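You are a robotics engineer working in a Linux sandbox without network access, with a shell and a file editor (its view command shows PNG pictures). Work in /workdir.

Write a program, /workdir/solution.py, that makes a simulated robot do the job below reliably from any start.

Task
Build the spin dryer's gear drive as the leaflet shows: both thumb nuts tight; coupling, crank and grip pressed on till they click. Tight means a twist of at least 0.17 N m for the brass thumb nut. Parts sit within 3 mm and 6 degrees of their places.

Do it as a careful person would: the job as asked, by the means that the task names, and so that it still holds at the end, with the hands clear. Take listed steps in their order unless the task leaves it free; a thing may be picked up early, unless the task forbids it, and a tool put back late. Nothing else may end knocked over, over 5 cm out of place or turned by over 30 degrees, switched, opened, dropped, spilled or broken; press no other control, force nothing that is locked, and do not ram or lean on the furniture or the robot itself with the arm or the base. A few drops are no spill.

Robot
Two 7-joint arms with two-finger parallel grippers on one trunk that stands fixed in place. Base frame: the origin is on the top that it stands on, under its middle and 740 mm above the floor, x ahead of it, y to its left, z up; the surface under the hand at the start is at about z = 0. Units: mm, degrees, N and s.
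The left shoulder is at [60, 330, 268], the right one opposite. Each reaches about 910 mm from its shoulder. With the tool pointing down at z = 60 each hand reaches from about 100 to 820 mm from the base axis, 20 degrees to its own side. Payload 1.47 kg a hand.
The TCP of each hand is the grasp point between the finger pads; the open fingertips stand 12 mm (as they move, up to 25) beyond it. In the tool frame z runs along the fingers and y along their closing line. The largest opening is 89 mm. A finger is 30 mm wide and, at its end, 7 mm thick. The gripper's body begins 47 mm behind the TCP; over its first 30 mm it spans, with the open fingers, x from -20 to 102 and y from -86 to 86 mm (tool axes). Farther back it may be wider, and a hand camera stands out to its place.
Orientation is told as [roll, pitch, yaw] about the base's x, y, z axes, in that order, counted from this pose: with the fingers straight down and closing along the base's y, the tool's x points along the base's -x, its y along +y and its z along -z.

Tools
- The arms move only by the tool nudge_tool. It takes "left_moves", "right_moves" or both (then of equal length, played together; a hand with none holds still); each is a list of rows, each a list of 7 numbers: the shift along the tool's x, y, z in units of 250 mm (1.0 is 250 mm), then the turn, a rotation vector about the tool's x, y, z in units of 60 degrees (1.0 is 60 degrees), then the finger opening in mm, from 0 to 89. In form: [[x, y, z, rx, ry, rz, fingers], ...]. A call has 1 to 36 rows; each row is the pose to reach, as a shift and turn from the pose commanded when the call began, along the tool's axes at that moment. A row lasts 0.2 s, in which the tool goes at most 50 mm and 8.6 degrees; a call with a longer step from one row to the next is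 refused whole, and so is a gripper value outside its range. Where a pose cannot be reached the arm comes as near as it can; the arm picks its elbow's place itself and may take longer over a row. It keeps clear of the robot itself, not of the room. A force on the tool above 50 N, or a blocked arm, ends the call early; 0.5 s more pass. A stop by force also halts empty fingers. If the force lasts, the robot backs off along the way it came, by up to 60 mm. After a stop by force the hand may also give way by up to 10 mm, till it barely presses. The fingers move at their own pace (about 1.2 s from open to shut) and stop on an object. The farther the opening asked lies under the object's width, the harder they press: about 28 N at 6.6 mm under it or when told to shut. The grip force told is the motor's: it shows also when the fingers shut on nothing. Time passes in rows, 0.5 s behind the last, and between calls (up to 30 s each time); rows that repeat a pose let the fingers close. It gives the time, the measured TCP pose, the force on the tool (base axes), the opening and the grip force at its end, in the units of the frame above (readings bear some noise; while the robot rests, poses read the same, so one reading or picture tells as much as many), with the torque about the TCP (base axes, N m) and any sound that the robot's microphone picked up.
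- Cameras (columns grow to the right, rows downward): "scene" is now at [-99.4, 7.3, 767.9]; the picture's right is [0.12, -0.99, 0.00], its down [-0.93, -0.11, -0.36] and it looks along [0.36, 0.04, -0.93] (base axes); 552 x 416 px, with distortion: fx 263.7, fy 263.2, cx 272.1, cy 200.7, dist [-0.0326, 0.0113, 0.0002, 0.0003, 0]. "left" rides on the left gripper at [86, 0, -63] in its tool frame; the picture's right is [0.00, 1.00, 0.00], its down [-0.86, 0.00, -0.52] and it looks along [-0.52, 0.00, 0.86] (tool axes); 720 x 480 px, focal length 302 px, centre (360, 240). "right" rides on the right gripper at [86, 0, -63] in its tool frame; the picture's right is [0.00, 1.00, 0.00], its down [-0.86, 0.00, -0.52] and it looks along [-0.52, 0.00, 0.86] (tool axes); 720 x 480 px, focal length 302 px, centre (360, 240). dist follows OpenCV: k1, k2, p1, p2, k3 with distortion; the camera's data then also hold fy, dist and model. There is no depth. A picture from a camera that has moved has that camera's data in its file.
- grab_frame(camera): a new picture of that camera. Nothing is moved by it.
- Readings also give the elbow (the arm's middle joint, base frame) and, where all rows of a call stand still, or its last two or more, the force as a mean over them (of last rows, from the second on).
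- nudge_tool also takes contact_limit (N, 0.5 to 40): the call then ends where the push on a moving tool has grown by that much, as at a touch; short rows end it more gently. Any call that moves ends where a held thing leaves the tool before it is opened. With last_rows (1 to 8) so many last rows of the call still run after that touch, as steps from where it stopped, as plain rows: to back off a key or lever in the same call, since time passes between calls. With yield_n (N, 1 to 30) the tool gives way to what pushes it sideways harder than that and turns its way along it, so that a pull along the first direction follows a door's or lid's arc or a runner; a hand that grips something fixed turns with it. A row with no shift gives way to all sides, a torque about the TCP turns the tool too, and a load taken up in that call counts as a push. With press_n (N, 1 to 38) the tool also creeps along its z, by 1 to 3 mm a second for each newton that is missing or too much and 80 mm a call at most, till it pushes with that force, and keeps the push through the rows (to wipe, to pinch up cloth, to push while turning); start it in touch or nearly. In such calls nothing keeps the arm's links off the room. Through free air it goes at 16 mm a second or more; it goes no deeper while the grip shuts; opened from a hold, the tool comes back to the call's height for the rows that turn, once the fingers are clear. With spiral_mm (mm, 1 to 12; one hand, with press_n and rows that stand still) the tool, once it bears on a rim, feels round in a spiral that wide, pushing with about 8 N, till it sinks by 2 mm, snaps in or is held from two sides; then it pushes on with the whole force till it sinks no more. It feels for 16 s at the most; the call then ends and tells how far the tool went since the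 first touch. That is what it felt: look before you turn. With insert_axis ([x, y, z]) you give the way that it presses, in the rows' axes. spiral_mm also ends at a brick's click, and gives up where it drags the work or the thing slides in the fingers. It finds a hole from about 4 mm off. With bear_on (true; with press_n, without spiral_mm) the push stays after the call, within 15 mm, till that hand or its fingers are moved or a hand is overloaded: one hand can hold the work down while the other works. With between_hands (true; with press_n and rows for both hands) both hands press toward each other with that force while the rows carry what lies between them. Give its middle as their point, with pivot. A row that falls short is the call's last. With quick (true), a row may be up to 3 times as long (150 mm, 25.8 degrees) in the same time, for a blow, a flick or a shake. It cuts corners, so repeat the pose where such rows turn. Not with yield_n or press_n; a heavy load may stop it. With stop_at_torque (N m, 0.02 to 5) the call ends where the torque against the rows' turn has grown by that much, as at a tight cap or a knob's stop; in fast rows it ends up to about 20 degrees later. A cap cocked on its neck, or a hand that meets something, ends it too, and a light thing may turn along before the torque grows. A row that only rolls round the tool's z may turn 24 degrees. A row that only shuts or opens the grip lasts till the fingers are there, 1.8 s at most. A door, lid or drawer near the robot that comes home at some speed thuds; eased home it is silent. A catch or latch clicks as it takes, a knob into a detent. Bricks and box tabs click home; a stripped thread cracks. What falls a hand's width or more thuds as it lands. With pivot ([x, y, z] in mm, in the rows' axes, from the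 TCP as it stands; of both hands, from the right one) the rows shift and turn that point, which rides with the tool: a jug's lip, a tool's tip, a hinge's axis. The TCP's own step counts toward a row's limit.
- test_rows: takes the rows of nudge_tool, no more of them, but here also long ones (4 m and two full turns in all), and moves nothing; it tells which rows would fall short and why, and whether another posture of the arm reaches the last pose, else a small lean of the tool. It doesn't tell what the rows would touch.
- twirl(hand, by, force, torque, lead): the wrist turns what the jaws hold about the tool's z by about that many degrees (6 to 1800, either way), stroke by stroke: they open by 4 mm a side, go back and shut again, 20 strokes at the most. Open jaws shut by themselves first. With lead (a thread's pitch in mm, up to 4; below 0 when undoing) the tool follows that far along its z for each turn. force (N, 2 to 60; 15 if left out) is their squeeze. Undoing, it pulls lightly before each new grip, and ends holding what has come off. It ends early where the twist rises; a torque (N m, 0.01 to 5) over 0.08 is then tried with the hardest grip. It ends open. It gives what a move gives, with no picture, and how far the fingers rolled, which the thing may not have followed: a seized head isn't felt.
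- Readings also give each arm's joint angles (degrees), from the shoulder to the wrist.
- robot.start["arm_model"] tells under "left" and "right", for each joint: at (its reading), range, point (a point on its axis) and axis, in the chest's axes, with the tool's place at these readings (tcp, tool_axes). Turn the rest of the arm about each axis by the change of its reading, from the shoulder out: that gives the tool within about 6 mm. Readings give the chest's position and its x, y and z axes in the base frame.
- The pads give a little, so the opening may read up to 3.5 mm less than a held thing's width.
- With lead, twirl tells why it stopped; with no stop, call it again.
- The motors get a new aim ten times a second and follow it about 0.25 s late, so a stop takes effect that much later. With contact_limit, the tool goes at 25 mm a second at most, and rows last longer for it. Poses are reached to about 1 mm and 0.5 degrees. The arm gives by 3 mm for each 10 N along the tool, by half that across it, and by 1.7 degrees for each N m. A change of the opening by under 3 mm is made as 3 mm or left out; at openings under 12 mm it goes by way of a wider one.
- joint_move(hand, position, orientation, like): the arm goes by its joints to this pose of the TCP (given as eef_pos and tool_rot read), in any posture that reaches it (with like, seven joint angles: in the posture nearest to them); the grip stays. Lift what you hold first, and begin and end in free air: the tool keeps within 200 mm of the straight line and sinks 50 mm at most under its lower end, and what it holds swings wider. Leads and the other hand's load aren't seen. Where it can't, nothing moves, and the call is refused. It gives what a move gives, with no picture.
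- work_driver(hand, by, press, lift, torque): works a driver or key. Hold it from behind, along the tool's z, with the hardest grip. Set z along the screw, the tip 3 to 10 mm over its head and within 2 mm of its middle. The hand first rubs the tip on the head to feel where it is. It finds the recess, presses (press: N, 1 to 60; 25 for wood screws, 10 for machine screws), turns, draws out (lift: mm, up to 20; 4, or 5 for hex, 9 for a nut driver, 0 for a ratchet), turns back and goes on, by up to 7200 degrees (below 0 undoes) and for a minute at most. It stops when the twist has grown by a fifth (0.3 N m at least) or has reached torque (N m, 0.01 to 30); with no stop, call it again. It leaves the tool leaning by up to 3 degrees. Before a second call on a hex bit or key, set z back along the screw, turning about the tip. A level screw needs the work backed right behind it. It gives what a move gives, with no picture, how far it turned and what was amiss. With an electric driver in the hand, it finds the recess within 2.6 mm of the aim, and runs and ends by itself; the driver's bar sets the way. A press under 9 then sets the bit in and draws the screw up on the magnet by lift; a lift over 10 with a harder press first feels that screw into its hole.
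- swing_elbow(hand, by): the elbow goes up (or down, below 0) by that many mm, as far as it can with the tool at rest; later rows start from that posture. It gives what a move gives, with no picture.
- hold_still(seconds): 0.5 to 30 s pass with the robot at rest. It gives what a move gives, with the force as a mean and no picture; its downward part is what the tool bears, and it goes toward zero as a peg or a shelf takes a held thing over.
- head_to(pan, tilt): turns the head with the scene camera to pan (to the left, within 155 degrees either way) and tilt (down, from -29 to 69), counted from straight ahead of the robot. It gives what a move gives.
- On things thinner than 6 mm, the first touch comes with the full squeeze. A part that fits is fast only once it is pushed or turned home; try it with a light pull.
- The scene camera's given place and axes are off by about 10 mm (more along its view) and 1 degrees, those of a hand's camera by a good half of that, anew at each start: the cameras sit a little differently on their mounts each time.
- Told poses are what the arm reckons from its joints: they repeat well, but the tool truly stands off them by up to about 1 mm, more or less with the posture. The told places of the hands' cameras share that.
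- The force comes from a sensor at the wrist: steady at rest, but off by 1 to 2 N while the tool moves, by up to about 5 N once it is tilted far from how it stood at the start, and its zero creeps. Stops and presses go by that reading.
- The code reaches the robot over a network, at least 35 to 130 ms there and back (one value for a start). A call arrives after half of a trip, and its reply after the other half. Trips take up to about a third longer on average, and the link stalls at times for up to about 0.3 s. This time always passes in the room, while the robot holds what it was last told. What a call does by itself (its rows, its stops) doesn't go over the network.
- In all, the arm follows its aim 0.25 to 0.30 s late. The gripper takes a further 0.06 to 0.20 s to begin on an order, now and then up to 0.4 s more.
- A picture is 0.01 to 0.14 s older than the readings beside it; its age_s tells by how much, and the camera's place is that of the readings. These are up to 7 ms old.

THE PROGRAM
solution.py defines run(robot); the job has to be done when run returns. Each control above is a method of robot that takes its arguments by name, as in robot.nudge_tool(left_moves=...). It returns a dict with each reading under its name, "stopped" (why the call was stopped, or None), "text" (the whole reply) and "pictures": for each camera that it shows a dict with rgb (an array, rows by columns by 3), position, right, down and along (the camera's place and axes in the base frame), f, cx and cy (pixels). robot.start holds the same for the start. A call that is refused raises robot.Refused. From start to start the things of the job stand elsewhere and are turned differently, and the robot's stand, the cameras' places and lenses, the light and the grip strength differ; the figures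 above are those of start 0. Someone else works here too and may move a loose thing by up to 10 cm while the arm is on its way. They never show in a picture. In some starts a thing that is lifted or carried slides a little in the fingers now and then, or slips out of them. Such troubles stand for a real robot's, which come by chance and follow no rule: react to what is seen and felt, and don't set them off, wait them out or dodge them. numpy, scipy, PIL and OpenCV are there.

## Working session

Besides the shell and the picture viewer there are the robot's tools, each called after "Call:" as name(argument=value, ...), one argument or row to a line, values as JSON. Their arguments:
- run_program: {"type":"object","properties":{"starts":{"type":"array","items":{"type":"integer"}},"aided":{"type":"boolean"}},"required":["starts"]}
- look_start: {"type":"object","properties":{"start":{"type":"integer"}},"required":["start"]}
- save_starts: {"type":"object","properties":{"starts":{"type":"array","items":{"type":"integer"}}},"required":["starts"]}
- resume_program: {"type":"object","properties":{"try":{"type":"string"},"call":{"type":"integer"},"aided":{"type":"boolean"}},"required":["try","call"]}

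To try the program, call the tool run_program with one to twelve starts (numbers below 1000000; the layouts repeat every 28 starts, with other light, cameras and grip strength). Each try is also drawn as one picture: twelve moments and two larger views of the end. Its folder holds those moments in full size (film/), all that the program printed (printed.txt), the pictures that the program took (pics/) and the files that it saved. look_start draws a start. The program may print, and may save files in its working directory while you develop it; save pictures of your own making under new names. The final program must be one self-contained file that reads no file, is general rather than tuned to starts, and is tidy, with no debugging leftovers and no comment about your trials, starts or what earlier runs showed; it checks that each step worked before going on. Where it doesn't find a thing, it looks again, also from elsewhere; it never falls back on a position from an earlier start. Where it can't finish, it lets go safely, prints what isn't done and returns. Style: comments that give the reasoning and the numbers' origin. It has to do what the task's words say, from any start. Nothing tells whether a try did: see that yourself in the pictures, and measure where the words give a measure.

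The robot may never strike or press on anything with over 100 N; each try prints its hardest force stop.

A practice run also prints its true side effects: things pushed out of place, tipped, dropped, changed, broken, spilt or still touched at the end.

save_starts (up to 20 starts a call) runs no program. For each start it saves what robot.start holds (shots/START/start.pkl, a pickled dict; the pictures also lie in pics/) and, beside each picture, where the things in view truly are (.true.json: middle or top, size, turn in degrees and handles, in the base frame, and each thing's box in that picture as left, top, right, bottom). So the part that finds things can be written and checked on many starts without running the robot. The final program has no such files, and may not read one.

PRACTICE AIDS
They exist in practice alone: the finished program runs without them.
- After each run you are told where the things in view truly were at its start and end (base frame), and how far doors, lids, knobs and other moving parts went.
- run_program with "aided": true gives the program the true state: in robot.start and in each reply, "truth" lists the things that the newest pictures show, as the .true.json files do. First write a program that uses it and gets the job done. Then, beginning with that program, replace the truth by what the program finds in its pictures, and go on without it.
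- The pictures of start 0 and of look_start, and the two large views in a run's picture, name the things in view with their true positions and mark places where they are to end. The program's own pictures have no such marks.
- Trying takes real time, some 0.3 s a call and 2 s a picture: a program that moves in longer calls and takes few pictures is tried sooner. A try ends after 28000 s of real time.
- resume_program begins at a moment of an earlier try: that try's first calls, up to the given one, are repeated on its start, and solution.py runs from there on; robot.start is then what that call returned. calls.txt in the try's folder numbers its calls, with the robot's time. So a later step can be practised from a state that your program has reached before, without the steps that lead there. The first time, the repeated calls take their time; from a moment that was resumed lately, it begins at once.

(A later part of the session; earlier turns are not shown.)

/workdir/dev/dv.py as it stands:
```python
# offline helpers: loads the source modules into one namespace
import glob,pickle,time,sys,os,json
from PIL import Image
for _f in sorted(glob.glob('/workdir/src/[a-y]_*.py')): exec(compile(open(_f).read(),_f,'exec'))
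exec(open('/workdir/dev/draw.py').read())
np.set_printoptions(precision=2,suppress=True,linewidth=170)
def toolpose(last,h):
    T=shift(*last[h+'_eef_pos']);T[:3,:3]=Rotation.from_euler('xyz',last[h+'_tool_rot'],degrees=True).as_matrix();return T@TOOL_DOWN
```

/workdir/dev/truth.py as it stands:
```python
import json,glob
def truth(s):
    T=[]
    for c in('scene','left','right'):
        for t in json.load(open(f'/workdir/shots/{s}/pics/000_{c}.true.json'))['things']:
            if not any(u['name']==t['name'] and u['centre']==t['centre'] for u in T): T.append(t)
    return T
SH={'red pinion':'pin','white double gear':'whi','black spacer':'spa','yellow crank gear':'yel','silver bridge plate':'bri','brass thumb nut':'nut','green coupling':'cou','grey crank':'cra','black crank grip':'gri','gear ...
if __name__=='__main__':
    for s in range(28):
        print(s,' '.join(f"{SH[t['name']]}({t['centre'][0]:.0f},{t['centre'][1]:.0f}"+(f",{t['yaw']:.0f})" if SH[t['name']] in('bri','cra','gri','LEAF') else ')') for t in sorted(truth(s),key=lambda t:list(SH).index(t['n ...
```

```bash
cd /workdir && cat dev/p4.py dev/mock.py | cut -c1-260
```

```text
exec(open('/workdir/dev/mock.py').read())
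for st in map(int,sys.argv[1:]):
    b=mock(st); OUT.clear(); t0=time.time()
    b.find_sectors()
    for p in b.parts[1:]:
        n=len(OUT); side=min(SHOULDER,key=lambda s:norm(SHOULDER[s]-b.base.pose[:3,3]))
        if b.gets_shut_in(p,side): b.persist(lambda:p.stations and p.pose is not None,12,b.move_out,p,side); b.let_go()
        if len(OUT)>n: OUT.append('<'+p.key[:2])
    for p in b.parts:
        b.shunned=[]; OUT.append('|'+p.key[:2])
        if p.pose is None: p.pose=b.seat(p)@turn(z=b.spins(p)[0]); p.placed=True; continue
        for k in range(9):
            try: b.advance(p)
            except Trouble as e:
                if OUT[-1]!="[%s]"%str(e)[4:30]: OUT.append("[%s]"%str(e)[4:30])
                b.shunned.append(b.errand); [b.leave(a) for a in b.arms.values()]
            if p.done: break
        else:
            OUT.append('FAIL'); p.pose=b.seat(p)@turn(z=b.spins(p)[0]); p.placed=True
            for a in b.arms.values(): a.load=None
    print(st,' '.join(OUT),'%.0fs'%(time.time()-t0),flush=True)
# kinematic dry run of the planner on all layouts
exec(open('/workdir/dev/dv.py').read()); exec(open('/workdir/dev/truth.py').read().split("if __name__")[0])
NAMES={'red pinion':'pinion','white double gear':'white','black spacer':'spacer','yellow crank gear':'yellow','silver bridge plate':'bridge','brass thumb nut':'nut','green coupling':'coupling','grey crank':'crank','black crank grip':'grip'}
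B=pickle.load(open('/workdir/dev/bases.pkl','rb')); OUT=[]
def jm(s,q): s.joints=np.array(q); s.pose=frames(s.side,q)[2][0]; s.stopped=None; s.moves=getattr(s,'moves',0)+1
def play(s,poses,openings=None,**o):
    q,ok=postures(s.side,poses[-1]); q=q[0]; q[6]=s.joints[6]+wrap(q[6]-s.joints[6]); s.joints=q; s.pose=frames(s.side,q)[2][0]; s.stopped=None
    if openings: s.asked=s.opening=openings[-1]
Arm.joint_move=jm; Arm.play=play; Arm.look=lambda s,p=None:None
class Mock(Fitter):
    def find_again(s,*a,**k): pass
    def put(s,arm,place): part,h=arm.load; s.come_over(arm,place@inv(h)); arm.go(place@inv(h)); part.pose=place if tilt(place)>60 else shift(*place[:2,3])@turn(z=heading(place[:,0])); arm.load=None; part.stations=part.stations+[place[:3,3]]; s.leave(arm)
    def regard_load(s,*a): pass
    def take(s,arm,part,G,w,o):
        OUT.append('%s%.0f'%(arm.side[0],s.rate(arm.side,[part.pose@G],o,[part])[0])+('' if G[2,2]<-.99 else '/%.0f'%(180-tilt(G))))
        s.reach_for(arm,part,part.pose@G,o); arm.opening=w; arm.asked=0; arm.load=part,inv(G); part.lay=part.pose; part.lose(part.pose[:3,3]); s.leave(arm)
    def mount(s,arm,spin):
        part,h=arm.load; T=s.seat(part)@turn(z=spin); OUT.append('M%.0f'%s.rate(arm.side,[T@inv(h)],arm.opening+8)[0])
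        s.come_over(arm,T@inv(h)); arm.go(T@inv(h)); arm.load=None; part.pose=T; part.placed=True; arm.set_fingers(arm.opening+8)
        if part.key=='nut': OUT.append('s%d'%np.ptp(s.free_rolls(arm,part,34)))
        s.leave(arm); part.done=True
    def scout(s): pass
    def drag(s,p):
        T=p.pose; Fitter.drag(s,p); p.pose=shift(*(p.last_place-carry(T,p.body.middle))*[1,1,0])@T; OUT.append('DRAG'+s.errand[0][0]+str((p.pose-T)[:2,3].round()))
    def search(s,*a): raise SystemError
def mock(st):
    class R:
        class Refused(Exception): pass
    R.start=pickle.load(open(f'/workdir/shots/{st}/start.pkl','rb')); b=Mock(R); b.base.pose,edges,_,_=B[st]; c=b.room.cells
    b.room.height[Room.inside(edges,c)>0]=0; b.room.votes[b.room.height==0]=1; nuts=[5,6]
    for t in truth(st):
        k=NAMES.get(t['name']); F=shift(*t['centre'][:2])@turn(z=t['yaw']); L=carry(inv(F),c)
        if 'leaflet' in t['name']: b.room.height=np.maximum(b.room.height,np.where((abs(L[...,0])<220)&(L[...,1]>-105),np.clip((L[...,1]+110)*3.5,0,280),0))
        elif 'bin' in t['name']: b.room.height[(abs(L[...,0])<70)&(abs(L[...,1])<100)]=170
        elif k:
            p=b.parts[nuts.pop()] if k=='nut' else b.part(k); K=KINDS[k]
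            T=turn(z=t['yaw']+{'crank':180,'grip':90}.get(k,0))@K.rests[st%2 if k=='crank' else 0]; m=carry(T,K.body.middle)
            p.pose=shift(*(np.array(t['centre'][:2])-m[:2]))@T
            if k=='bridge': b.rest=[(REST,shift(z=-14)@p.pose)]
    b.room.height=b.room.height.astype(np.float32); b.chart(); b.surveyed=True
    for a in b.arms.values(): a.opening=50
    return b
```

```bash
cd /workdir && wc src/*.py && cat src/a_geometry.py src/b_things.py src/c_vision.py
```

```text
   143    625   5210 src/a_geometry.py
   147   1132   8259 src/b_things.py
   159   1000   7946 src/c_vision.py
   266   1956  15433 src/d_room.py
   224   1713  12449 src/e_arm.py
   273   1909  14809 src/f_bench.py
   234   1504  12500 src/g_search.py
   354   2696  20031 src/h_handling.py
   440   2905  23704 src/i_fitting.py
    10     40    323 src/y_run.py
  2250  15480 120664 total
"""Build the spin dryer's gear drive.

The hand cameras find the base and the ten parts by matching measured models to edges and colours.
In the leaflet's order each part is then taken, stood up if it lies, and lowered onto its pin by
feel. The nuts are screwed down to a measured twist; coupling, crank and grip are pressed till
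their click is heard. A part that has been moved or has fallen is looked for and taken anew.
"""

import itertools
import re

import cv2
import numpy as np
from scipy.ndimage import map_coordinates, uniform_filter
from scipy.sparse import csr_matrix
from scipy.sparse.csgraph import dijkstra
from scipy.spatial import ConvexHull, KDTree
from scipy.spatial.transform import Rotation

# ---------------------------------------------------------------------------------------------
# Poses: 4 x 4 matrices, in mm and degrees
# ---------------------------------------------------------------------------------------------

inv = np.linalg.inv
norm = np.linalg.norm
RANDOM = np.random.default_rng(0)
TOOL_DOWN = np.diag([-1.0, 1, -1, 1])  # the tool's axes at roll = pitch = yaw = 0


def shift(x=0.0, y=0.0, z=0.0):
    T = np.eye(4)
    T[:3, 3] = x, y, z
    return T


def turn(x=0.0, y=0.0, z=0.0):
    """The turn about a rotation vector."""
    T = np.eye(4)
    T[:3, :3] = cv2.Rodrigues(np.radians(np.array([x, y, z], float)))[0]
    return T


def turn_of(T):
    return Rotation.from_matrix(T[:3, :3]).as_rotvec(degrees=True)


def carry(T, points):
    return np.asarray(points, float) @ T[:3, :3].T + T[:3, 3]


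def heading(v):
    return np.degrees(np.arctan2(v[1], v[0]))


def tilt(T):
    return np.degrees(np.arccos(np.clip(T[2, 2], -1, 1)))


def wrap(angle, period=360.0):
    return (angle + period / 2) % period - period / 2


def framed(axes, origin):
    """The frame with the axes of one pose and the origin of another."""
    T = axes.copy()
    T[:3, 3] = origin[:3, 3]
    return T


# ---------------------------------------------------------------------------------------------
# Bodies: convex solids and sharp rims, used both to match pictures and to keep clear of things
# ---------------------------------------------------------------------------------------------

def ring(r, z, x=0.0, y=0.0, n=32):
    a = np.arange(n) * 2 * np.pi / n
    return np.c_[x + r * np.cos(a), y + r * np.sin(a), np.full(n, float(z))]


def lathe(profile, x=0.0, y=0.0, n=32):
    return np.vstack([ring(r, z, x, y, n) for r, z in profile])


def drum(r, z0, z1, x=0.0, y=0.0, n=32):
    return lathe([(r, z0), (r, z1)], x, y, n)


def box(xs, ys, zs):
    return np.array(list(itertools.product(xs, ys, zs)), float)


class Body:
    """solids show their outline, rims are closed lines, and cores only hide and obstruct.

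    A matt body shows no edges against itself.
    """

    def __init__(self, solids=(), rims=(), cores=(), matt=False):
        self.solids, self.rims, self.matt = list(solids), list(rims), matt
        self.lumps = lumps = self.solids + list(cores)
        planes = [np.unique(ConvexHull(v).equations.round(4), axis=0) for v in lumps]
        self.first = np.cumsum([0] + [len(p) for p in planes[:-1]])
        self.planes = np.vstack(planes).astype(np.float32)
        self.points = np.vstack(lumps + self.rims)
        self.middle = (self.points.min(0) + self.points.max(0)) / 2
        self.radius = norm(self.points - self.middle, axis=1).max()

    def heights(self, points):
        return self.planes[:, :3] @ points.T.astype(np.float32) + self.planes[:, 3:]

    def distance(self, points):
        """A lower bound of each point's distance, below 0 inside."""
        far = norm(points - self.middle, axis=1) - self.radius
        near = far < 100
        if near.any():
            far[near] = np.maximum.reduceat(self.heights(points[near]), self.first).min(0)
        return far

    def filling(self, count):
        """Points spread through the body."""
        points = RANDOM.uniform(self.points.min(0), self.points.max(0), (30 * count, 3))
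        return points[self.distance(points) < 0][:count]

    def flipped(self, T, axis):
        """The pose T, turned by half about one of the body's own axes through its middle."""
        return T @ shift(*self.middle) @ turn(*180 * np.eye(3)[axis]) @ shift(*-self.middle)

    def hides(self, eye, points, swell):
        """Which lines of sight pass through the body, made thicker by swell."""
        at_eye = self.heights(eye[None]) - np.float32(swell)
        at_end = self.heights(points) - np.float32(swell)
        with np.errstate(divide="ignore", invalid="ignore"):
            t = at_eye / (at_eye - at_end)
        enter = np.maximum.reduceat(np.where(at_eye > 0, np.where(at_end > 0, 2, t), 0), self.first)
        leave = np.minimum.reduceat(np.where(at_end > 0, t, 1), self.first)
        return (enter < leave).any(0)


def gap(body, T, things):
    """About the least distance from a body to any of these (body, pose)."""
    points = carry(T, np.vstack([body.points, body.filling(200)]))
    return min((min(other.distance(carry(inv(U), points)).min(), body.distance(carry(inv(T) @ U, other.points)).min())
                for other, U in things), default=np.inf)


# ---------------------------------------------------------------------------------------------
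# The things. Sizes were measured in close pictures; a part's origin is the middle of its foot
# and its z is its axis as mounted.
# ---------------------------------------------------------------------------------------------

def teeth(n, z, phase=0.0):
    """The outline of a gear of module 1.5, with a tooth on x when phase is 0."""
    a = (np.arange(n)[:, None] + phase + [-0.3, -0.22, -0.08, 0.08, 0.22, 0.3]) * 2 * np.pi / n
    r = 0.75 * n + np.array([-1.9, 0, 1.5, 1.5, 0, -1.9])
    return np.c_[(r * np.cos(a)).ravel(), (r * np.sin(a)).ravel(), np.full(6 * n, float(z))]


def hexagon(r, z):
    return carry(turn(z=30), ring(r, z, n=6))


def oblong(x, y, z):
    return np.array([[-x, -y, z], [x, -y, z], [x, y, z], [-x, y, z]], float)


PLATE_TOP, PILLAR_TOP, STUD_TOP, STUD_X = 10.0, 44.6, 63.0, 88.0
PIN_X = {"yellow": -29.95, "white": 6.55, "pinion": 39.9}
PIN_TOP = {"yellow": 40.0, "white": 44.4, "pinion": 35.9}
PINS = Body(solids=[lathe([(2.82, 10), (2.82, PIN_TOP[k] - 1), (1.8, PIN_TOP[k])], PIN_X[k], 0, 16) for k in PIN_X])
FITTINGS = Body(
    solids=[lathe([(3.63, 10), (3.63, 12.4), (2.2, 13.2)], x, y, 16)
            for x in (-70, 70) for y in (-29.1, 29.1)]
    + PINS.solids
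    + [drum(7.9, PLATE_TOP, PILLAR_TOP, x) for x in (-STUD_X, STUD_X)]
    + [lathe([(2.9, PILLAR_TOP), (2.9, STUD_TOP - 1), (1.9, STUD_TOP)], x, 0, 16)
       for x in (-STUD_X, STUD_X)],
    cores=[box((-104.3, 104.3), (-39.26, 39.26), (0, PLATE_TOP))])
# The plate's bevelled rim shows as a double line: good for finding the base, not for measuring it.
BASE = Body(FITTINGS.solids, [oblong(104.3, 39.26, PLATE_TOP)], FITTINGS.lumps[-1:])

REST = Body(cores=[box((x - 7, x + 7), (-27, 27), (0, 14)) for x in (-60, 60)] + [box((-60, 60), (-5, 5), (0, 8))])


class Kind:
    """What is known of one kind of part.

    tint: the ranges of its colour against the top (see tints).
    tilts: the turns about its x in which it can come to rest, the usual one first.
    hold: its width between the pads, the lowest that the fingers may go on it, and its top there.
    spare_holds: more such, each with its x, that only serve to carry it.
    rights: the tilt from which it safely tips upright, well under that at which it would balance on its rim.
    pitch: the turn from one of its teeth to the next.
    mark: the piece of it that a later part has to mate with, and that piece's pitch.
    """

    def __init__(self, name, body, tint, tilts, hold=None, pitch=0, mark=None, round=True, spare_holds=(), rights=0):
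        self.name, self.body, self.tint, self.hold, self.spare_holds = name, body, tint, hold, spare_holds
        self.pitch, self.mark, self.round, self.rights = pitch, mark, round, rights
        # Without teeth, dogs and flats, it looks the same however it is turned on its pin.
        self.plain = Body(solids=[lump for lump in body.solids if len(lump) > 32], cores=body.lumps)
        self.two_ended = 180 in tilts  # whether it is easily taken to be the other way up
        self.rests = [shift(z=-carry(turn(x=a), body.points)[:, 2].min()) @ turn(x=a) for a in tilts]


# The yellow gear's tip. Like the crank's hole, it has a flat towards x.
HEX = Body(solids=[np.vstack([hexagon(5.75, 52), hexagon(5.75, 60.4), hexagon(4.3, 62)])],
           rims=[hexagon(5.75, 60.4), hexagon(4.3, 62)])
PLANK = box((-103, 103), (-16, 16), (0, 7))
HOLES = Body(rims=[ring(r, z, x) for r, x in ((3.2, -STUD_X), (7.1, PIN_X["yellow"]), (5.05, PIN_X["pinion"]), (3.2, STUD_X))
                   for z in (0, 7)], cores=[PLANK])  # the bridge's
CRANK_ARM = 61.0
BLACK = (-9, -0.45), (-0.02, 0.45), (-0.08, 0.08)
PALE = (-0.6, 9), (0.13, 0.55), (-0.08, 0.08)
KINDS = {
    "base": Kind("base", BASE, ((-9, 0.2), (-9, -0.2), (-0.2, 0.2)), [0], round=False),
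    "pinion": Kind(
        "red pinion",
        Body(solids=[drum(6.3, 8.2, 32.3), drum(4.75, 32.3, 47), lathe([(3.5, 47), (3.5, 55), (2.5, 56)])],
             rims=[teeth(12, 8.2), teeth(12, 0)], cores=[drum(10, 0, 8.2)]),
        ((-9, 9), (0.4, 9), (-9, -0.12)), [0, 98.5], (12.6, 14, 32), 30,
        (Body(rims=[teeth(12, 8.2), teeth(12, 0)], cores=[drum(8, 0, 8.2), drum(6.3, 8.2, 32.3)]), 30),
        spare_holds=[(12.6, 8.2, 32, 0), (20.7, 0, 8.2, 0)], rights=17),
    "white": Kind(
        "white double gear",
        Body(solids=[drum(6.2, 20.5, 32)], rims=[teeth(32, 8.2), teeth(32, 0), teeth(12, 20.5), ring(3.0, 32)],
             cores=[drum(25, 0, 8.2), drum(9, 8.2, 20.5)]),
        PALE, [0, 129], (12.4, 21.5, 32), 11.25, (Body(rims=[teeth(12, 20.5)], cores=[drum(6.2, 20.5, 32)]), 30),
        spare_holds=[(51, 0, 8.2, 0)], rights=47),
    "spacer": Kind(
        "black spacer", Body(solids=[drum(9, 0, 12.8)], rims=[ring(9, 12.8), ring(3.8, 12.8), ring(3.8, 0)]),
        BLACK, [0, 90], (18, 3, 12.8)),
    "yellow": Kind(
        "yellow crank gear",
        Body(solids=[drum(10, 8, 20.5), drum(6.9, 20.5, 52), *HEX.solids],
             rims=[teeth(36, 8, 0.5), teeth(36, 0, 0.5), *HEX.rims], cores=[drum(28, 0, 8)]),
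        ((-9, 9), (0.65, 9), (0.15, 9)), [0, 113.4], (13.8, 30, 52), 10, (HEX, 60),
        spare_holds=[(57, 0, 8, 0)], rights=38),
    "bridge": Kind(
        "silver bridge plate",
        Body(solids=[PLANK], rims=[oblong(103, 16, 7), oblong(103, 16, 0), *HOLES.rims]),
        PALE, [0], (32, -3, 7), round=False, spare_holds=[(32, -3, 7, x) for x in (-55, -22, 22, 55)], rights=50),
    "nut": Kind(
        "brass thumb nut",
        Body(solids=[drum(12.4, 5, 13), drum(6, 0, 5)],
             rims=[ring(12.4, 13), ring(2.9, 13), ring(12.4, 5), ring(6, 0), ring(2.9, 0)]),
        ((-9, 9), (0.6, 9), (0.03, 9)), [0, 90, 180], (24.8, 3, 13)),
    "coupling": Kind(
        "green coupling",
        Body(solids=[drum(10.85, 0, 11.2)]
             + [carry(turn(z=a), box((5.2, 10.4), (-2.15, 2.15), (11.2, 16))) for a in (0, 120, 240)],
             rims=[ring(4.6, 0)]),
        ((-9, 9), (-0.3, 0.45), (0.17, 9)), [0, 90, 180], (21.7, 3, 11), 120),
    "crank": Kind(
        "grey crank",
        Body(solids=[drum(12, 0, 12.2), drum(8.8, 0, 12.1, 61), box((5, 61), (-6.3, 6.3), (0.4, 10.3)),
                     lathe([(3.95, 12.1), (3.95, 36.5), (3, 37.5)], 61)], rims=[hexagon(5.9, 12.2), hexagon(5.9, 0)]),
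        ((-1.4, 9), (0.07, 0.45), (-0.08, 0.08)), [0], (24, 3, 12), round=False,
        spare_holds=[(7.9, 14, 36, CRANK_ARM)]),  # its pin, by which it is stood up
    "grip": Kind(
        "black crank grip",
        Body(solids=[lathe([(10.95, 0), (10.95, 34.8), (7.9, 37.9)])], rims=[ring(4.5, 0)]),
        BLACK, [90, 0, 180], (21.9, 15, 34), spare_holds=[(21.9, 2, 20, 0)]),
}
ORDER = ("pinion", "white", "spacer", "yellow", "bridge", "nut", "nut", "coupling", "crank", "grip")  # the leaflet's
CRANK_WEB = (29, 0.4, 10.3)  # x and the two faces of the web between hub and boss
KINDS["bridge"].plain = HOLES  # its bevelled rim shows about a pixel off
KINDS["bridge"].rests.insert(0, shift(z=14))  # on its rest
# On its side the crank lies on hub and boss, whose radii differ by 3.2 mm.
KINDS["crank"].rests[:0] = [shift(z=12) @ turn(y=3) @ turn(x=side) for side in (-90, 90)]


def fingertip(opening):
    """How far the tips stand beyond the TCP: the fingers swing on links 55 mm long."""
    return np.sqrt(55 ** 2 - (35.465 - (88.8 - min(opening, 88.8)) / 2) ** 2) - 29.48


def fingers(opening):
    """Both fingers in the tool frame: blade, pad and rib, and the knuckles that hide them."""
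    def slab(half, corner, ys, end):
        a = np.radians([0, 30, 60, 90])
        side = np.vstack([np.c_[half - corner + corner * np.cos(a), end - corner + corner * np.sin(a)],
                          [half, -54.5]])
        return np.array([[s * x, y, z] for x, z in side for s in (1, -1) for y in ys])

    def both(lumps):
        return [(v + [0, opening / 2, fingertip(opening)]) * [1, s, 1] for v in lumps for s in (1, -1)]

    return Body(solids=both([slab(15.93, 3.91, (2.08, 6.93), 0), slab(14.61, 2.69, (0.08, 2.08), -1.33),
                             box((-7.82, 7.82), (2.08, 13.91), (-54.5, -11.56))]),
                cores=both([box((-18, 18), (-3, 34), (-77.5, -39.5))]), matt=True)


# ---------------------------------------------------------------------------------------------
# Matching bodies to pictures by their edges
# ---------------------------------------------------------------------------------------------

def told_pose(picture):
    T = shift(*picture["position"])
    T[:3, :3] = Rotation.from_matrix(np.array([picture[k] for k in ("right", "down", "along")]).T).as_matrix()
    return T


class View:
    """One picture, taken from pose."""

    def __init__(self, picture, pose, hiding=()):
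        self.rgb = picture["rgb"]
        self.image = cv2.GaussianBlur(self.rgb.astype(np.float32), (0, 0), 0.6)
        self.pose = pose
        self.eye = self.pose[:3, 3]
        self.f = np.array([picture["f"], picture.get("fy", picture["f"])])
        self.centre = np.array([picture["cx"], picture["cy"]]) - 0.5  # pixel middles are whole
        self.dist = picture.get("dist")
        self.size = np.array(self.rgb.shape[1::-1])
        self.hiding = list(hiding)  # (body, pose) of what the hand itself puts into the picture

    def project(self, points):
        C = (points - self.eye) @ self.pose[:3, :3]
        p = C[..., :2] / np.maximum(C[..., 2:], 1.0)
        if self.dist is not None:
            r2 = np.minimum((p * p).sum(-1, keepdims=True), 2.5)
            p = p * (1 + self.dist[0] * r2 + self.dist[1] * r2 ** 2)
        return p * self.f + self.centre

    def shows(self, pixels, border=3):
        return ((pixels > border) & (pixels < self.size - 1 - border)).all(-1)

    def colours(self, pixels):
        p = pixels.astype(np.float32)
        return cv2.remap(self.image, p[..., 0], p[..., 1], cv2.INTER_LINEAR,
                         borderMode=cv2.BORDER_REPLICATE)

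    def contour(self, body, T, others=(), step=2.0):
        """Points on the body's visible edges, about step pixels apart, with their image normals."""
        starts, ends = [], []
        for k, lump in enumerate(body.solids + body.rims):
            if k < len(body.solids):
                flat = self.project(carry(T, lump)).astype(np.float32)
                lump = lump[cv2.convexHull(flat, returnPoints=False)[:, 0]]
            starts.append(lump)
            ends.append(np.roll(lump, -1, 0))
        A, B = np.vstack(starts), np.vstack(ends)
        along = self.project(carry(T, B)) - self.project(carry(T, A))
        length = norm(along, axis=1) + 1e-9
        run = np.r_[0, np.cumsum(np.minimum(length, 1000))]
        at = np.arange(step / 2, run[-1], step)
        k = np.searchsorted(run, at) - 1
        own = A[k] + (B - A)[k] * ((at - run[k]) / np.diff(run)[k])[:, None]
        normals = (along[:, ::-1] * [1, -1] / length[:, None])[k]
        points = carry(T, own)
        seen = self.shows(self.project(points))
        eye = carry(inv(T), self.eye)
        seen[seen] = ~body.hides(eye, 2 * own[seen] - eye if body.matt else own[seen], -0.12)
        for other, U in self.hiding + list(others):
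            back = inv(U)
            seen[seen] = ~other.hides(carry(back, self.eye), carry(back, points[seen]), 0.7)
        return points[seen], normals[seen]

    def edges(self, pixels, normals, reach):
        """The offset of the strongest near edge along each normal, and its strength from 0 to 1."""
        t = np.arange(-reach - 1, reach + 1.01, 0.5)
        line = pixels[:, None] + t[None, :, None] * normals[:, None]
        sideways = normals[:, None, ::-1] * [-1, 1]
        profile = sum(self.colours(line + s * sideways) for s in (-0.8, 0, 0.8)) / 3
        g = norm(profile[:, 2:] - profile[:, :-2], axis=2)
        t = t[2:-2]
        peak = (g[:, 1:-1] >= g[:, :-2]) & (g[:, 1:-1] > g[:, 2:])
        k = np.argmax(peak * g[:, 1:-1] * np.exp(-(t / reach) ** 2), axis=1)
        a, b, c = (g[np.arange(len(g)), k + i] for i in range(3))
        offset = t[k] + 0.25 * (a - c) / np.minimum(a - 2 * b + c, -1e-6)
        return offset, np.where(peak.any(1), np.clip(b / 12, 0, 1), 0)  # 12 grey levels: beyond grain

    def agreement(self, body, T, others):
        """For points on the body's visible edges, from 0 to 1: how well the picture bears them out."""
        points, normals = self.contour(body, T, others)
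        if len(points) < 10:
            return np.zeros(1)
        offset, strength = self.edges(self.project(points), normals, 2.0)
        return strength * np.exp(-(offset / 0.8) ** 2)

    def match(self, body, T, others=()):
        return float(self.agreement(body, T, others).mean())

    def support(self, body, T, others=()):
        """The same by length instead of by share, beyond what chance gives."""
        return float((self.agreement(body, T, others) - 0.15).sum())

    def misfit(self, group, others, width, nudges):
        """For points on the edges of a group: how each small motion moves them, where the picture has them, how clearly."""
        found = [self.contour(b, U, [*others, *group[:k], *group[k + 1:]]) for k, (b, U) in enumerate(group)]
        points, normals = (np.vstack(column) for column in zip(*found))
        if not len(points):
            return np.zeros((0, len(nudges))), [], []
        pixels = self.project(points)
        moves = [((self.project(carry(nudge, points)) - pixels) * normals).sum(1) for nudge in nudges]
        return np.transpose(moves), *self.edges(pixels, normals, width)

    def fit(self, body, T, sigma, frame=None, others=(), riders=(), reach=6, also=()):
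        """The pose near T in which the body's edges lie on those in this picture, and in the views also.

        sigma tells how far it may be shifted and turned along the axes of frame (0: not at all).
        others stand in the way, riders move with it, and reach is the first search width in pixels.
        """
        frame = shift(*T[:3, 3]) if frame is None else frame
        sigma = np.array(sigma, float)
        free = np.nonzero(sigma)[0]
        x = np.zeros(6)

        def motion(x):
            return frame @ shift(*x[:3]) @ turn(*x[3:]) @ inv(frame)

        for width in [w for w in (30, 25, 20, 15, 10, 6, 4, 3, 2, 1.5, 1.5) if w <= reach]:
            now = motion(x)
            group = [(b, now @ U) for b, U in [(body, T), *riders]]
            nudges = [motion(x + 0.01 * np.eye(6)[k]) @ inv(now) for k in free]
            found = [view.misfit(group, others, width, nudges) for view in (self, *also)]
            moves, offset, strength = (np.concatenate(column) for column in zip(*found))
            J = moves / 0.01
            step = np.zeros(len(free))
            for power in (1, 1, 1, 2, 2, 2):  # edges that don't agree count less and less
                w = strength / (1 + ((offset - J @ step) / (width / 4)) ** 2) ** power
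                step = np.linalg.solve(J.T @ (J * w[:, None]) + np.diag(sigma[free] ** -2),
                                       J.T @ (w * offset) - x[free] / sigma[free] ** 2)
            x[free] += step
        return motion(x) @ T

    def outline(self, body, T):
        """The body's convex lumps as polygons in the picture."""
        return [cv2.convexHull(self.project(carry(T, v)).astype(np.float32))[:, 0] for v in body.lumps]

    def cover(self, things):
        """The pixels that these (body, pose) take up."""
        polygons = [p for body, T in things for p in self.outline(body, T)]
        return filled(polygons, self.size) > 0

    def at_height(self, pixel, z):
        """Where a pixel's line of sight passes that height (for the hand cameras: no distortion)."""
        ray = (pixel - self.centre) / self.f @ self.pose[:3, :2].T + self.pose[:3, 2]
        return self.eye + ray * (z - self.eye[2]) / np.minimum(ray[..., 2:], -1e-3)


def filled(polygons, size):
    mask = np.zeros(size[::-1], np.uint8)
    for p in polygons:
        cv2.fillConvexPoly(mask, np.clip(p * 16, -1e6, 1e6).round().astype(np.int32), 1, shift=4)
    return mask


def disc(width):
    return cv2.getStructuringElement(cv2.MORPH_ELLIPSE, (width, width))
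```

```bash
cd /workdir && cat src/d_room.py
```

```text
# ---------------------------------------------------------------------------------------------
# The room: wherever a camera sees the bench's top, its line of sight was free
# ---------------------------------------------------------------------------------------------

class Room:
    CELL = 5.0
    SIZE = np.array([1400, 840])  # of the top, as the scene camera shows it
    LEVELS = (0, 25, 50, 80, 120, 170, 220)
    TALL = 280  # what has not been seen may be as tall as the leaflet, the tallest thing here

    def __init__(self):
        self.cells = np.moveaxis(np.mgrid[-600:1100:self.CELL, -1200:1200:self.CELL, :1][..., 0], 0, -1)
        self.height = np.full(self.cells.shape[:2], self.TALL, np.float32)
        self.votes = np.zeros_like(self.height)  # of the pictures, for and against each cell being top
        self.walls = self.edges = np.zeros((0, 3))  # (nx, ny, d): inside while n . p < d
        self.slabs = []

    def find_top(self, view):
        """Set view.top: smooth stretches, outside the mask view.blind, with the colour of the top.

        The top is bluer than walls, floor and leaflet by 0.25 and more in log colour; coloured
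        light moves its own colour by up to 0.25, but gently.
        """
        L = np.log(cv2.GaussianBlur(view.image, (0, 0), 1.4) + 8)
        slope = np.hypot(*(norm(cv2.Sobel(L, -1, *way), axis=2) for way in ((1, 0), (0, 1)))) / 8
        smooth = (slope < 0.035) & ~view.blind
        known = self.height == 0
        if not known.any():  # the robot stands on the top
            known = norm(self.cells - [150, 0, 0], axis=2) < 250
        pixels = view.project(self.cells[known])
        u, v = pixels[view.shows(pixels)].round().astype(int).T
        view.top = np.zeros_like(smooth)
        if smooth[v, u].sum() < 50:
            return
        L = L - np.median(L[v, u][smooth[v, u]], axis=0)
        blue, green = L @ [-2, 1, 1], L @ [-1, 2, -1]
        _, labels, stats, _ = cv2.connectedComponentsWithStats(np.uint8(smooth & (blue > -0.3)), connectivity=4)
        areas = stats[:, cv2.CC_STAT_AREA] / labels.size
        for k in np.nonzero(areas > 0.004)[0][1:]:
            patch = labels == k
            # The leaflet's drawings have the top's colour too, but lie over no known top.
            if np.median(blue[patch]) > -0.15 and abs(np.median(green[patch])) < 0.12 and (
                    areas[k] > 0.04 or patch[v, u].sum() > 20):
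                view.top |= patch

    def learn(self, view):
        pixels = view.project(self.cells)
        shown = view.shows(pixels)
        u, v = pixels[shown].round().astype(int).T
        self.votes[shown] += np.where(view.top, 1, -0.7 * ~view.blind)[v, u]  # less against: things hide the top
        for z in self.LEVELS:
            i, j = np.nonzero(self.height > z)
            pixels = view.project(self.cells[i, j] + [0, 0, z])
            shown = view.shows(pixels)
            u, v = pixels[shown].round().astype(int).T
            free = view.top[v, u]
            self.height[i[shown][free], j[shown][free]] = z

    def outline(self, robot_balls):
        """Work out the top's four edges, and the walls that may rise at them."""
        seen = self.cells[cv2.morphologyEx(np.uint8(self.votes > 0), cv2.MORPH_OPEN, disc(5)) > 0]

        def most_covered(yaw):
            tiles = (carry(turn(z=yaw), seen)[:, :2] // 20).astype(int) + 90
            counts = np.bincount(tiles @ [180, 1], minlength=180 ** 2).reshape(180, 180)
            middle = divmod(uniform_filter(counts / 1.0, self.SIZE // 20 + 1, mode="constant").argmax(), 180)
            return seen[(abs(tiles - middle) <= self.SIZE // 40).all(1), :2]

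        # In bright light a pale wall can pass for the top, so only as much counts as the top can cover.
        top = max(map(most_covered, range(0, 180, 2)), key=len)
        corners = cv2.boxPoints(cv2.minAreaRect(top.astype(np.float32))).astype(float)
        self.middle = np.r_[corners.mean(0), 0]
        out = (corners + np.roll(corners, 1, 0)) / 2 - self.middle[:2]
        normals = out / norm(out, axis=1, keepdims=True)
        self.edges = np.c_[normals, np.zeros(4)]
        for edge, (x, y) in zip(self.edges, normals):
            # An edge is where a fifth of the top's strips reach: fewer may be a patch of wall taken for top.
            strips = top @ [-y, x] // 25
            edge[2] = np.percentile([(top[strips == k] @ [x, y]).max() for k in np.unique(strips)], 80)
        # The long side at the robot's back is open. At the others a wall may rise, though not
        # through where the arms stood at the start.
        back = np.argmin(normals[:, 0] / norm(out, axis=1))
        self.front_edge, self.walls = self.edges[back], np.delete(self.edges, back, 0)
        middles, radii = robot_balls
        self.walls[:, 2] = np.maximum(self.walls[:, 2], (middles[:, :2] @ self.walls[:, :2].T + radii[:, None]).max(0))

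    def chart(self, things):
        """Work out the distances to all that is not one of the known things."""
        for body, T in things:
            near = norm(self.cells - T[:3, 3] * [1, 1, 0], axis=2) < body.radius + norm(body.middle[:2]) + 20
            gaps = [body.distance(carry(inv(T), self.cells[near] + [0, 0, z])) for z in (5, 18)]
            self.height[near] *= np.min(gaps, axis=0) > 15
        height = self.height * (self.inside(self.front_edge[None], self.cells) > 20)
        height *= cv2.morphologyEx(np.uint8(height > 0), cv2.MORPH_OPEN, disc(13))  # narrower is a part or a shadow
        self.slabs = []
        for below, z in zip(self.LEVELS, self.LEVELS[1:] + (self.TALL,)):
            solid = np.uint8(height > below)
            outside, inside = (cv2.distanceTransform(m, cv2.DIST_L2, cv2.DIST_MASK_PRECISE) for m in (1 - solid, solid))
            self.slabs.append((z, (outside - inside) * self.CELL))

    def index(self, points):
        k = ((points[..., :2] - self.cells[0, 0, :2]) / self.CELL).round().astype(int)
        return tuple(np.moveaxis(np.clip(k, 0, np.array(self.height.shape) - 1), -1, 0))

    def distance(self, points):
        """From each point to the nearest obstacle that stands on the top; below 0 inside."""
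        at, gaps = self.index(points), []
        for z, plan in self.slabs:
            beside, over = plan[at], points[..., 2] - z
            gaps.append(np.where((beside > 0) & (over > 0), np.hypot(beside, over), np.maximum(beside, over)))
        return np.min(gaps, axis=0)

    @staticmethod
    def inside(lines, points):
        return (lines[:, 2] - points[..., :2] @ lines[:, :2].T).min(-1)


# ---------------------------------------------------------------------------------------------
# Finding things by colour, shape and edges
# ---------------------------------------------------------------------------------------------

def tints(view):
    """Each pixel against the top around it, in log colour: brightness, warmth and greenness."""
    L, top = np.log(view.image + 8), view.top.astype(np.float32)
    small = cv2.resize(np.dstack([L * top[..., None], top]), None, fx=0.25, fy=0.25, interpolation=cv2.INTER_AREA)
    spread = sum(weight * cv2.GaussianBlur(small, (0, 0), s) for weight, s in ((1, 2.5), (1e-2, 8), (1e-4, 30)))
    D = L - cv2.resize(spread[..., :3] / (spread[..., 3:] + 1e-20), tuple(view.size))
    return cv2.GaussianBlur(D, (0, 0), 0.6) @ np.float32([[1 / 3, 1, -0.5], [1 / 3, 0, 1], [1 / 3, -1, -0.5]])


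def tinted(view, kind):
    low, high = np.array(KINDS[kind].tint).T
    return ((view.tints > low) & (view.tints < high)).all(2)


def overlay(view, signs, scale, body, T, slide):
    """Slide the body's outline over signs (+1 tinted, -1 not): how well it fills, and the pose then."""
    polygons = [p * scale for p in view.outline(body, T)]
    low, high = np.vstack(polygons).min(0).astype(int) - 5, np.vstack(polygons).max(0).astype(int) + 6
    shape = filled([p - low for p in polygons], high - low)
    inner, around = cv2.erode(shape, disc(3)), cv2.dilate(shape, disc(7)) - shape
    stamp = np.float32(inner / max(inner.sum(), 1) - around / max(around.sum(), 1)) / 2
    rows, columns = (np.arange(low[k] - slide, high[k] + slide) for k in (1, 0))
    fits = cv2.matchTemplate(signs.take(rows, 0, mode="clip").take(columns, 1, mode="clip"), stamp, cv2.TM_CCORR)
    _, best, _, where = cv2.minMaxLoc(fits)
    middle = carry(T, body.middle)
    moved = view.at_height(view.project(middle) + (np.array(where) - slide) / scale, middle[2])
    return best, shift(*(moved - middle)) @ T


def in_sight(view, body, T, blind):
    shape = cv2.dilate(filled([p + 200 for p in view.outline(body, T)], view.size + 400), disc(7)) > 0
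    return np.pad(blind, 200, constant_values=True)[shape].sum() < 0.07 * shape.sum()


def sightings(view, kind, blind, where, odds=0.75):
    """(score, pose) of whatever looks like that kind, outside the mask blind, at places where(point)."""
    body, rests = KINDS[kind].body, KINDS[kind].rests
    mask = tinted(view, kind) & ~blind
    signs = np.float32(2 * mask - 1) * ~blind
    signs[[0, -1]] = signs[:, [0, -1]] = 0
    blobs = cv2.morphologyEx(np.uint8(mask), cv2.MORPH_OPEN, disc(3))
    count, labels, stats, middles = cv2.connectedComponentsWithStats(cv2.dilate(blobs, disc(3)))
    found = []
    for k in range(1, count):
        middle = view.at_height(middles[k], 15)
        pixel = np.dot(middle - view.eye, view.pose[:3, 2]) / view.f[0]  # its size there, in mm
        if not (0.4 < max(stats[k, 2:4]) * pixel / body.radius < 5 and where(middle)):
            continue
        rim = cv2.dilate(np.uint8(labels == k), disc(25)) > cv2.dilate(np.uint8(labels == k), disc(15))
        if view.top[rim].mean() < 0.25:  # a part has the top around it
            continue
        scale = min(1, max(pixel / 1.5, 14 * pixel / body.radius))
        scaled = cv2.resize(signs, None, fx=scale, fy=scale, interpolation=cv2.INTER_AREA)
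        step = int(np.clip(600 / body.radius, 6, 20))
        guesses = []
        for rest in rests:
            for spin in range(0, 360, 360 if KINDS[kind].round and abs(rest[2, 2]) > 0.99 else step):
                T = turn(z=spin) @ rest
                own = carry(T, body.middle)
                T = shift(*(view.at_height(middles[k], own[2]) - own)) @ T
                fill, T = overlay(view, scaled, scale, body, T, int(0.7 * body.radius / pixel * scale) + 2)
                guesses.append((fill * (1 if np.isclose(rest[2, 2], rests[0][2, 2], atol=0.1) else odds), T))
        guesses.sort(key=lambda guess: -guess[0])
        tried = [(fill, view.fit(body, T, [4, 4, 0, 0, 0, 6], shift(*carry(T, body.middle))))
                 for fill, T in guesses[:6] if fill > max(0.4, guesses[0][0] - 0.15)]
        if tried:
            score, T = max(((fill * view.match(body, T), T) for fill, T in tried), key=lambda one: one[0])
            if in_sight(view, body, T, blind):  # else it may be a piece of something else
                found.append((score, T))
    return found


def tint_signs(view, kind, others):
    """For each pixel 1 if it may show that kind, -1 if it doesn't, and 0 if there is no telling."""
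    tint = tinted(view, kind)
    signs = np.float32(2 * tint - 1) * ~view.blind
    for cover in (view.cover([thing]) for thing in others):  # it may be behind them, or look like them
        signs[cover & (~tint | (tint[cover].sum() > 0.4 * cover.sum()))] = 0
    return signs


def free_sightings(views, kind, near, others, likely):
    """(score, pose) for a part that may lie anyhow on or against the others, from pictures all round near.

    The poses likely are tried in any case.
    """
    body, corner, cell = KINDS[kind].body, np.r_[near[:2] - 200, -4], 4
    signs, inside, found = [tint_signs(view, kind, others) for view in views], body.filling(80) - body.middle, []

    def votes_at(points):
        return np.mean([map_coordinates(sign, np.moveaxis(view.project(points)[..., ::-1], -1, 0), order=1)
                        for view, sign in zip(views, signs)], axis=0)

    cells = corner + cell * np.moveaxis(np.mgrid[:100, :100, :34], 0, -1)
    votes = votes_at(cells)
    mass = uniform_filter(np.clip(votes - 0.25, 0, 1), int(min(body.radius, 60) / cell) * 2 + 1)

    def fill(turns, places):
        at = (inside @ turns.swapaxes(-1, -2) + places[..., None, :] - corner) / cell
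        return map_coordinates(votes, np.moveaxis(at, -1, 0), order=1, cval=-1).mean(-1)

    def refined(T, reach, sigma=(4, 4, 4, 20, 20, 20), odds=1.0):
        T = views[0].fit(body, T, sigma, shift(*carry(T, body.middle)), others, reach=reach, also=views[1:])
        edges = np.mean([view.match(body, T, others) for view in views])
        score = odds * edges * np.clip(votes_at(carry(T, inside + body.middle)).mean() + 0.3, 0, 1)
        floor = carry(T, body.points)[:, 2].min()
        if abs(floor) < 5:
            return score * min(1, 1.15 - abs(floor) / 10), shift(z=-floor) @ T
        return score * (1 if floor > 0 and gap(body, T, others) < 5 else 0.4), T  # nothing floats

    for _ in range(3):
        peak = cells[np.unravel_index(mass.argmax(), mass.shape)]
        mass[norm(cells - peak, axis=-1) < 1.5 * body.radius] = -1
        # Random poses each climb to where the body is best filled with its tint; then the edges decide.
        turns = Rotation.random(300, RANDOM).as_matrix()
        places = peak + RANDOM.normal(0, body.radius / 6, (300, 3))
        fills = fill(turns, places)
        for stride in np.geomspace(body.radius / 4, 0.7, 80):
            new_turns = Rotation.from_rotvec(RANDOM.normal(0, stride / body.radius, (300, 3))).as_matrix() @ turns
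            new_places = places + RANDOM.normal(0, stride / 2, (300, 3))
            new_fills = fill(new_turns, new_places)
            k = new_fills > fills
            turns[k], places[k], fills[k] = new_turns[k], new_places[k], new_fills[k]
        for k in [k for k in np.argsort(-fills)[:16] if fills[k] > 0.2]:
            T = shift(*places[k])
            T[:3, :3] = turns[k]
            found.append(refined(T @ shift(*-body.middle), 6))
    found.sort(key=lambda one: -one[0])
    for _, T in found[:3]:
        level = framed(turn(z=heading(T[:, 0])), T @ shift(*body.middle)) @ shift(*-body.middle)
        found += [refined(U, 6) for U in (level, body.flipped(level, 0))]
        found += [refined(U, 4) for U in [T] + [body.flipped(T, axis) for axis in range(3)]]
    found += [refined(T, 6, *how) for T in likely for how in ((), ((4, 4, 2, 0, 0, 10), 1.1))]
    levers = np.sqrt(body.radius ** 2 - (np.ptp(body.points, axis=0) / 2) ** 2).clip(12)
    for _ in range(16):  # shaking it by about 4 mm frees the best one from neighbouring edges
        shake = shift(*body.middle + RANDOM.normal(0, 2, 3)) @ turn(*RANDOM.normal(0, 230 / levers)) @ shift(*-body.middle)
        found.append(refined(max(found, key=lambda one: one[0])[1] @ shake, 6))
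    if KINDS[kind].two_ended:  # its drum fits either way up; the right way explains more edges
        score, T = max(found, key=lambda one: one[0])
        drum_middle = shift(*body.lumps[0].mean(0))
        rivals = [refined(T @ drum_middle @ turn(x=180) @ turn(z=a) @ inv(drum_middle), 4) for a in (0, 40, 80)]
        found.append((score + 0.01, max([T] + [U for other, U in rivals if other > 0.7 * score],
                                        key=lambda U: sum(view.support(body, U, others) for view in views))))
    return found
```

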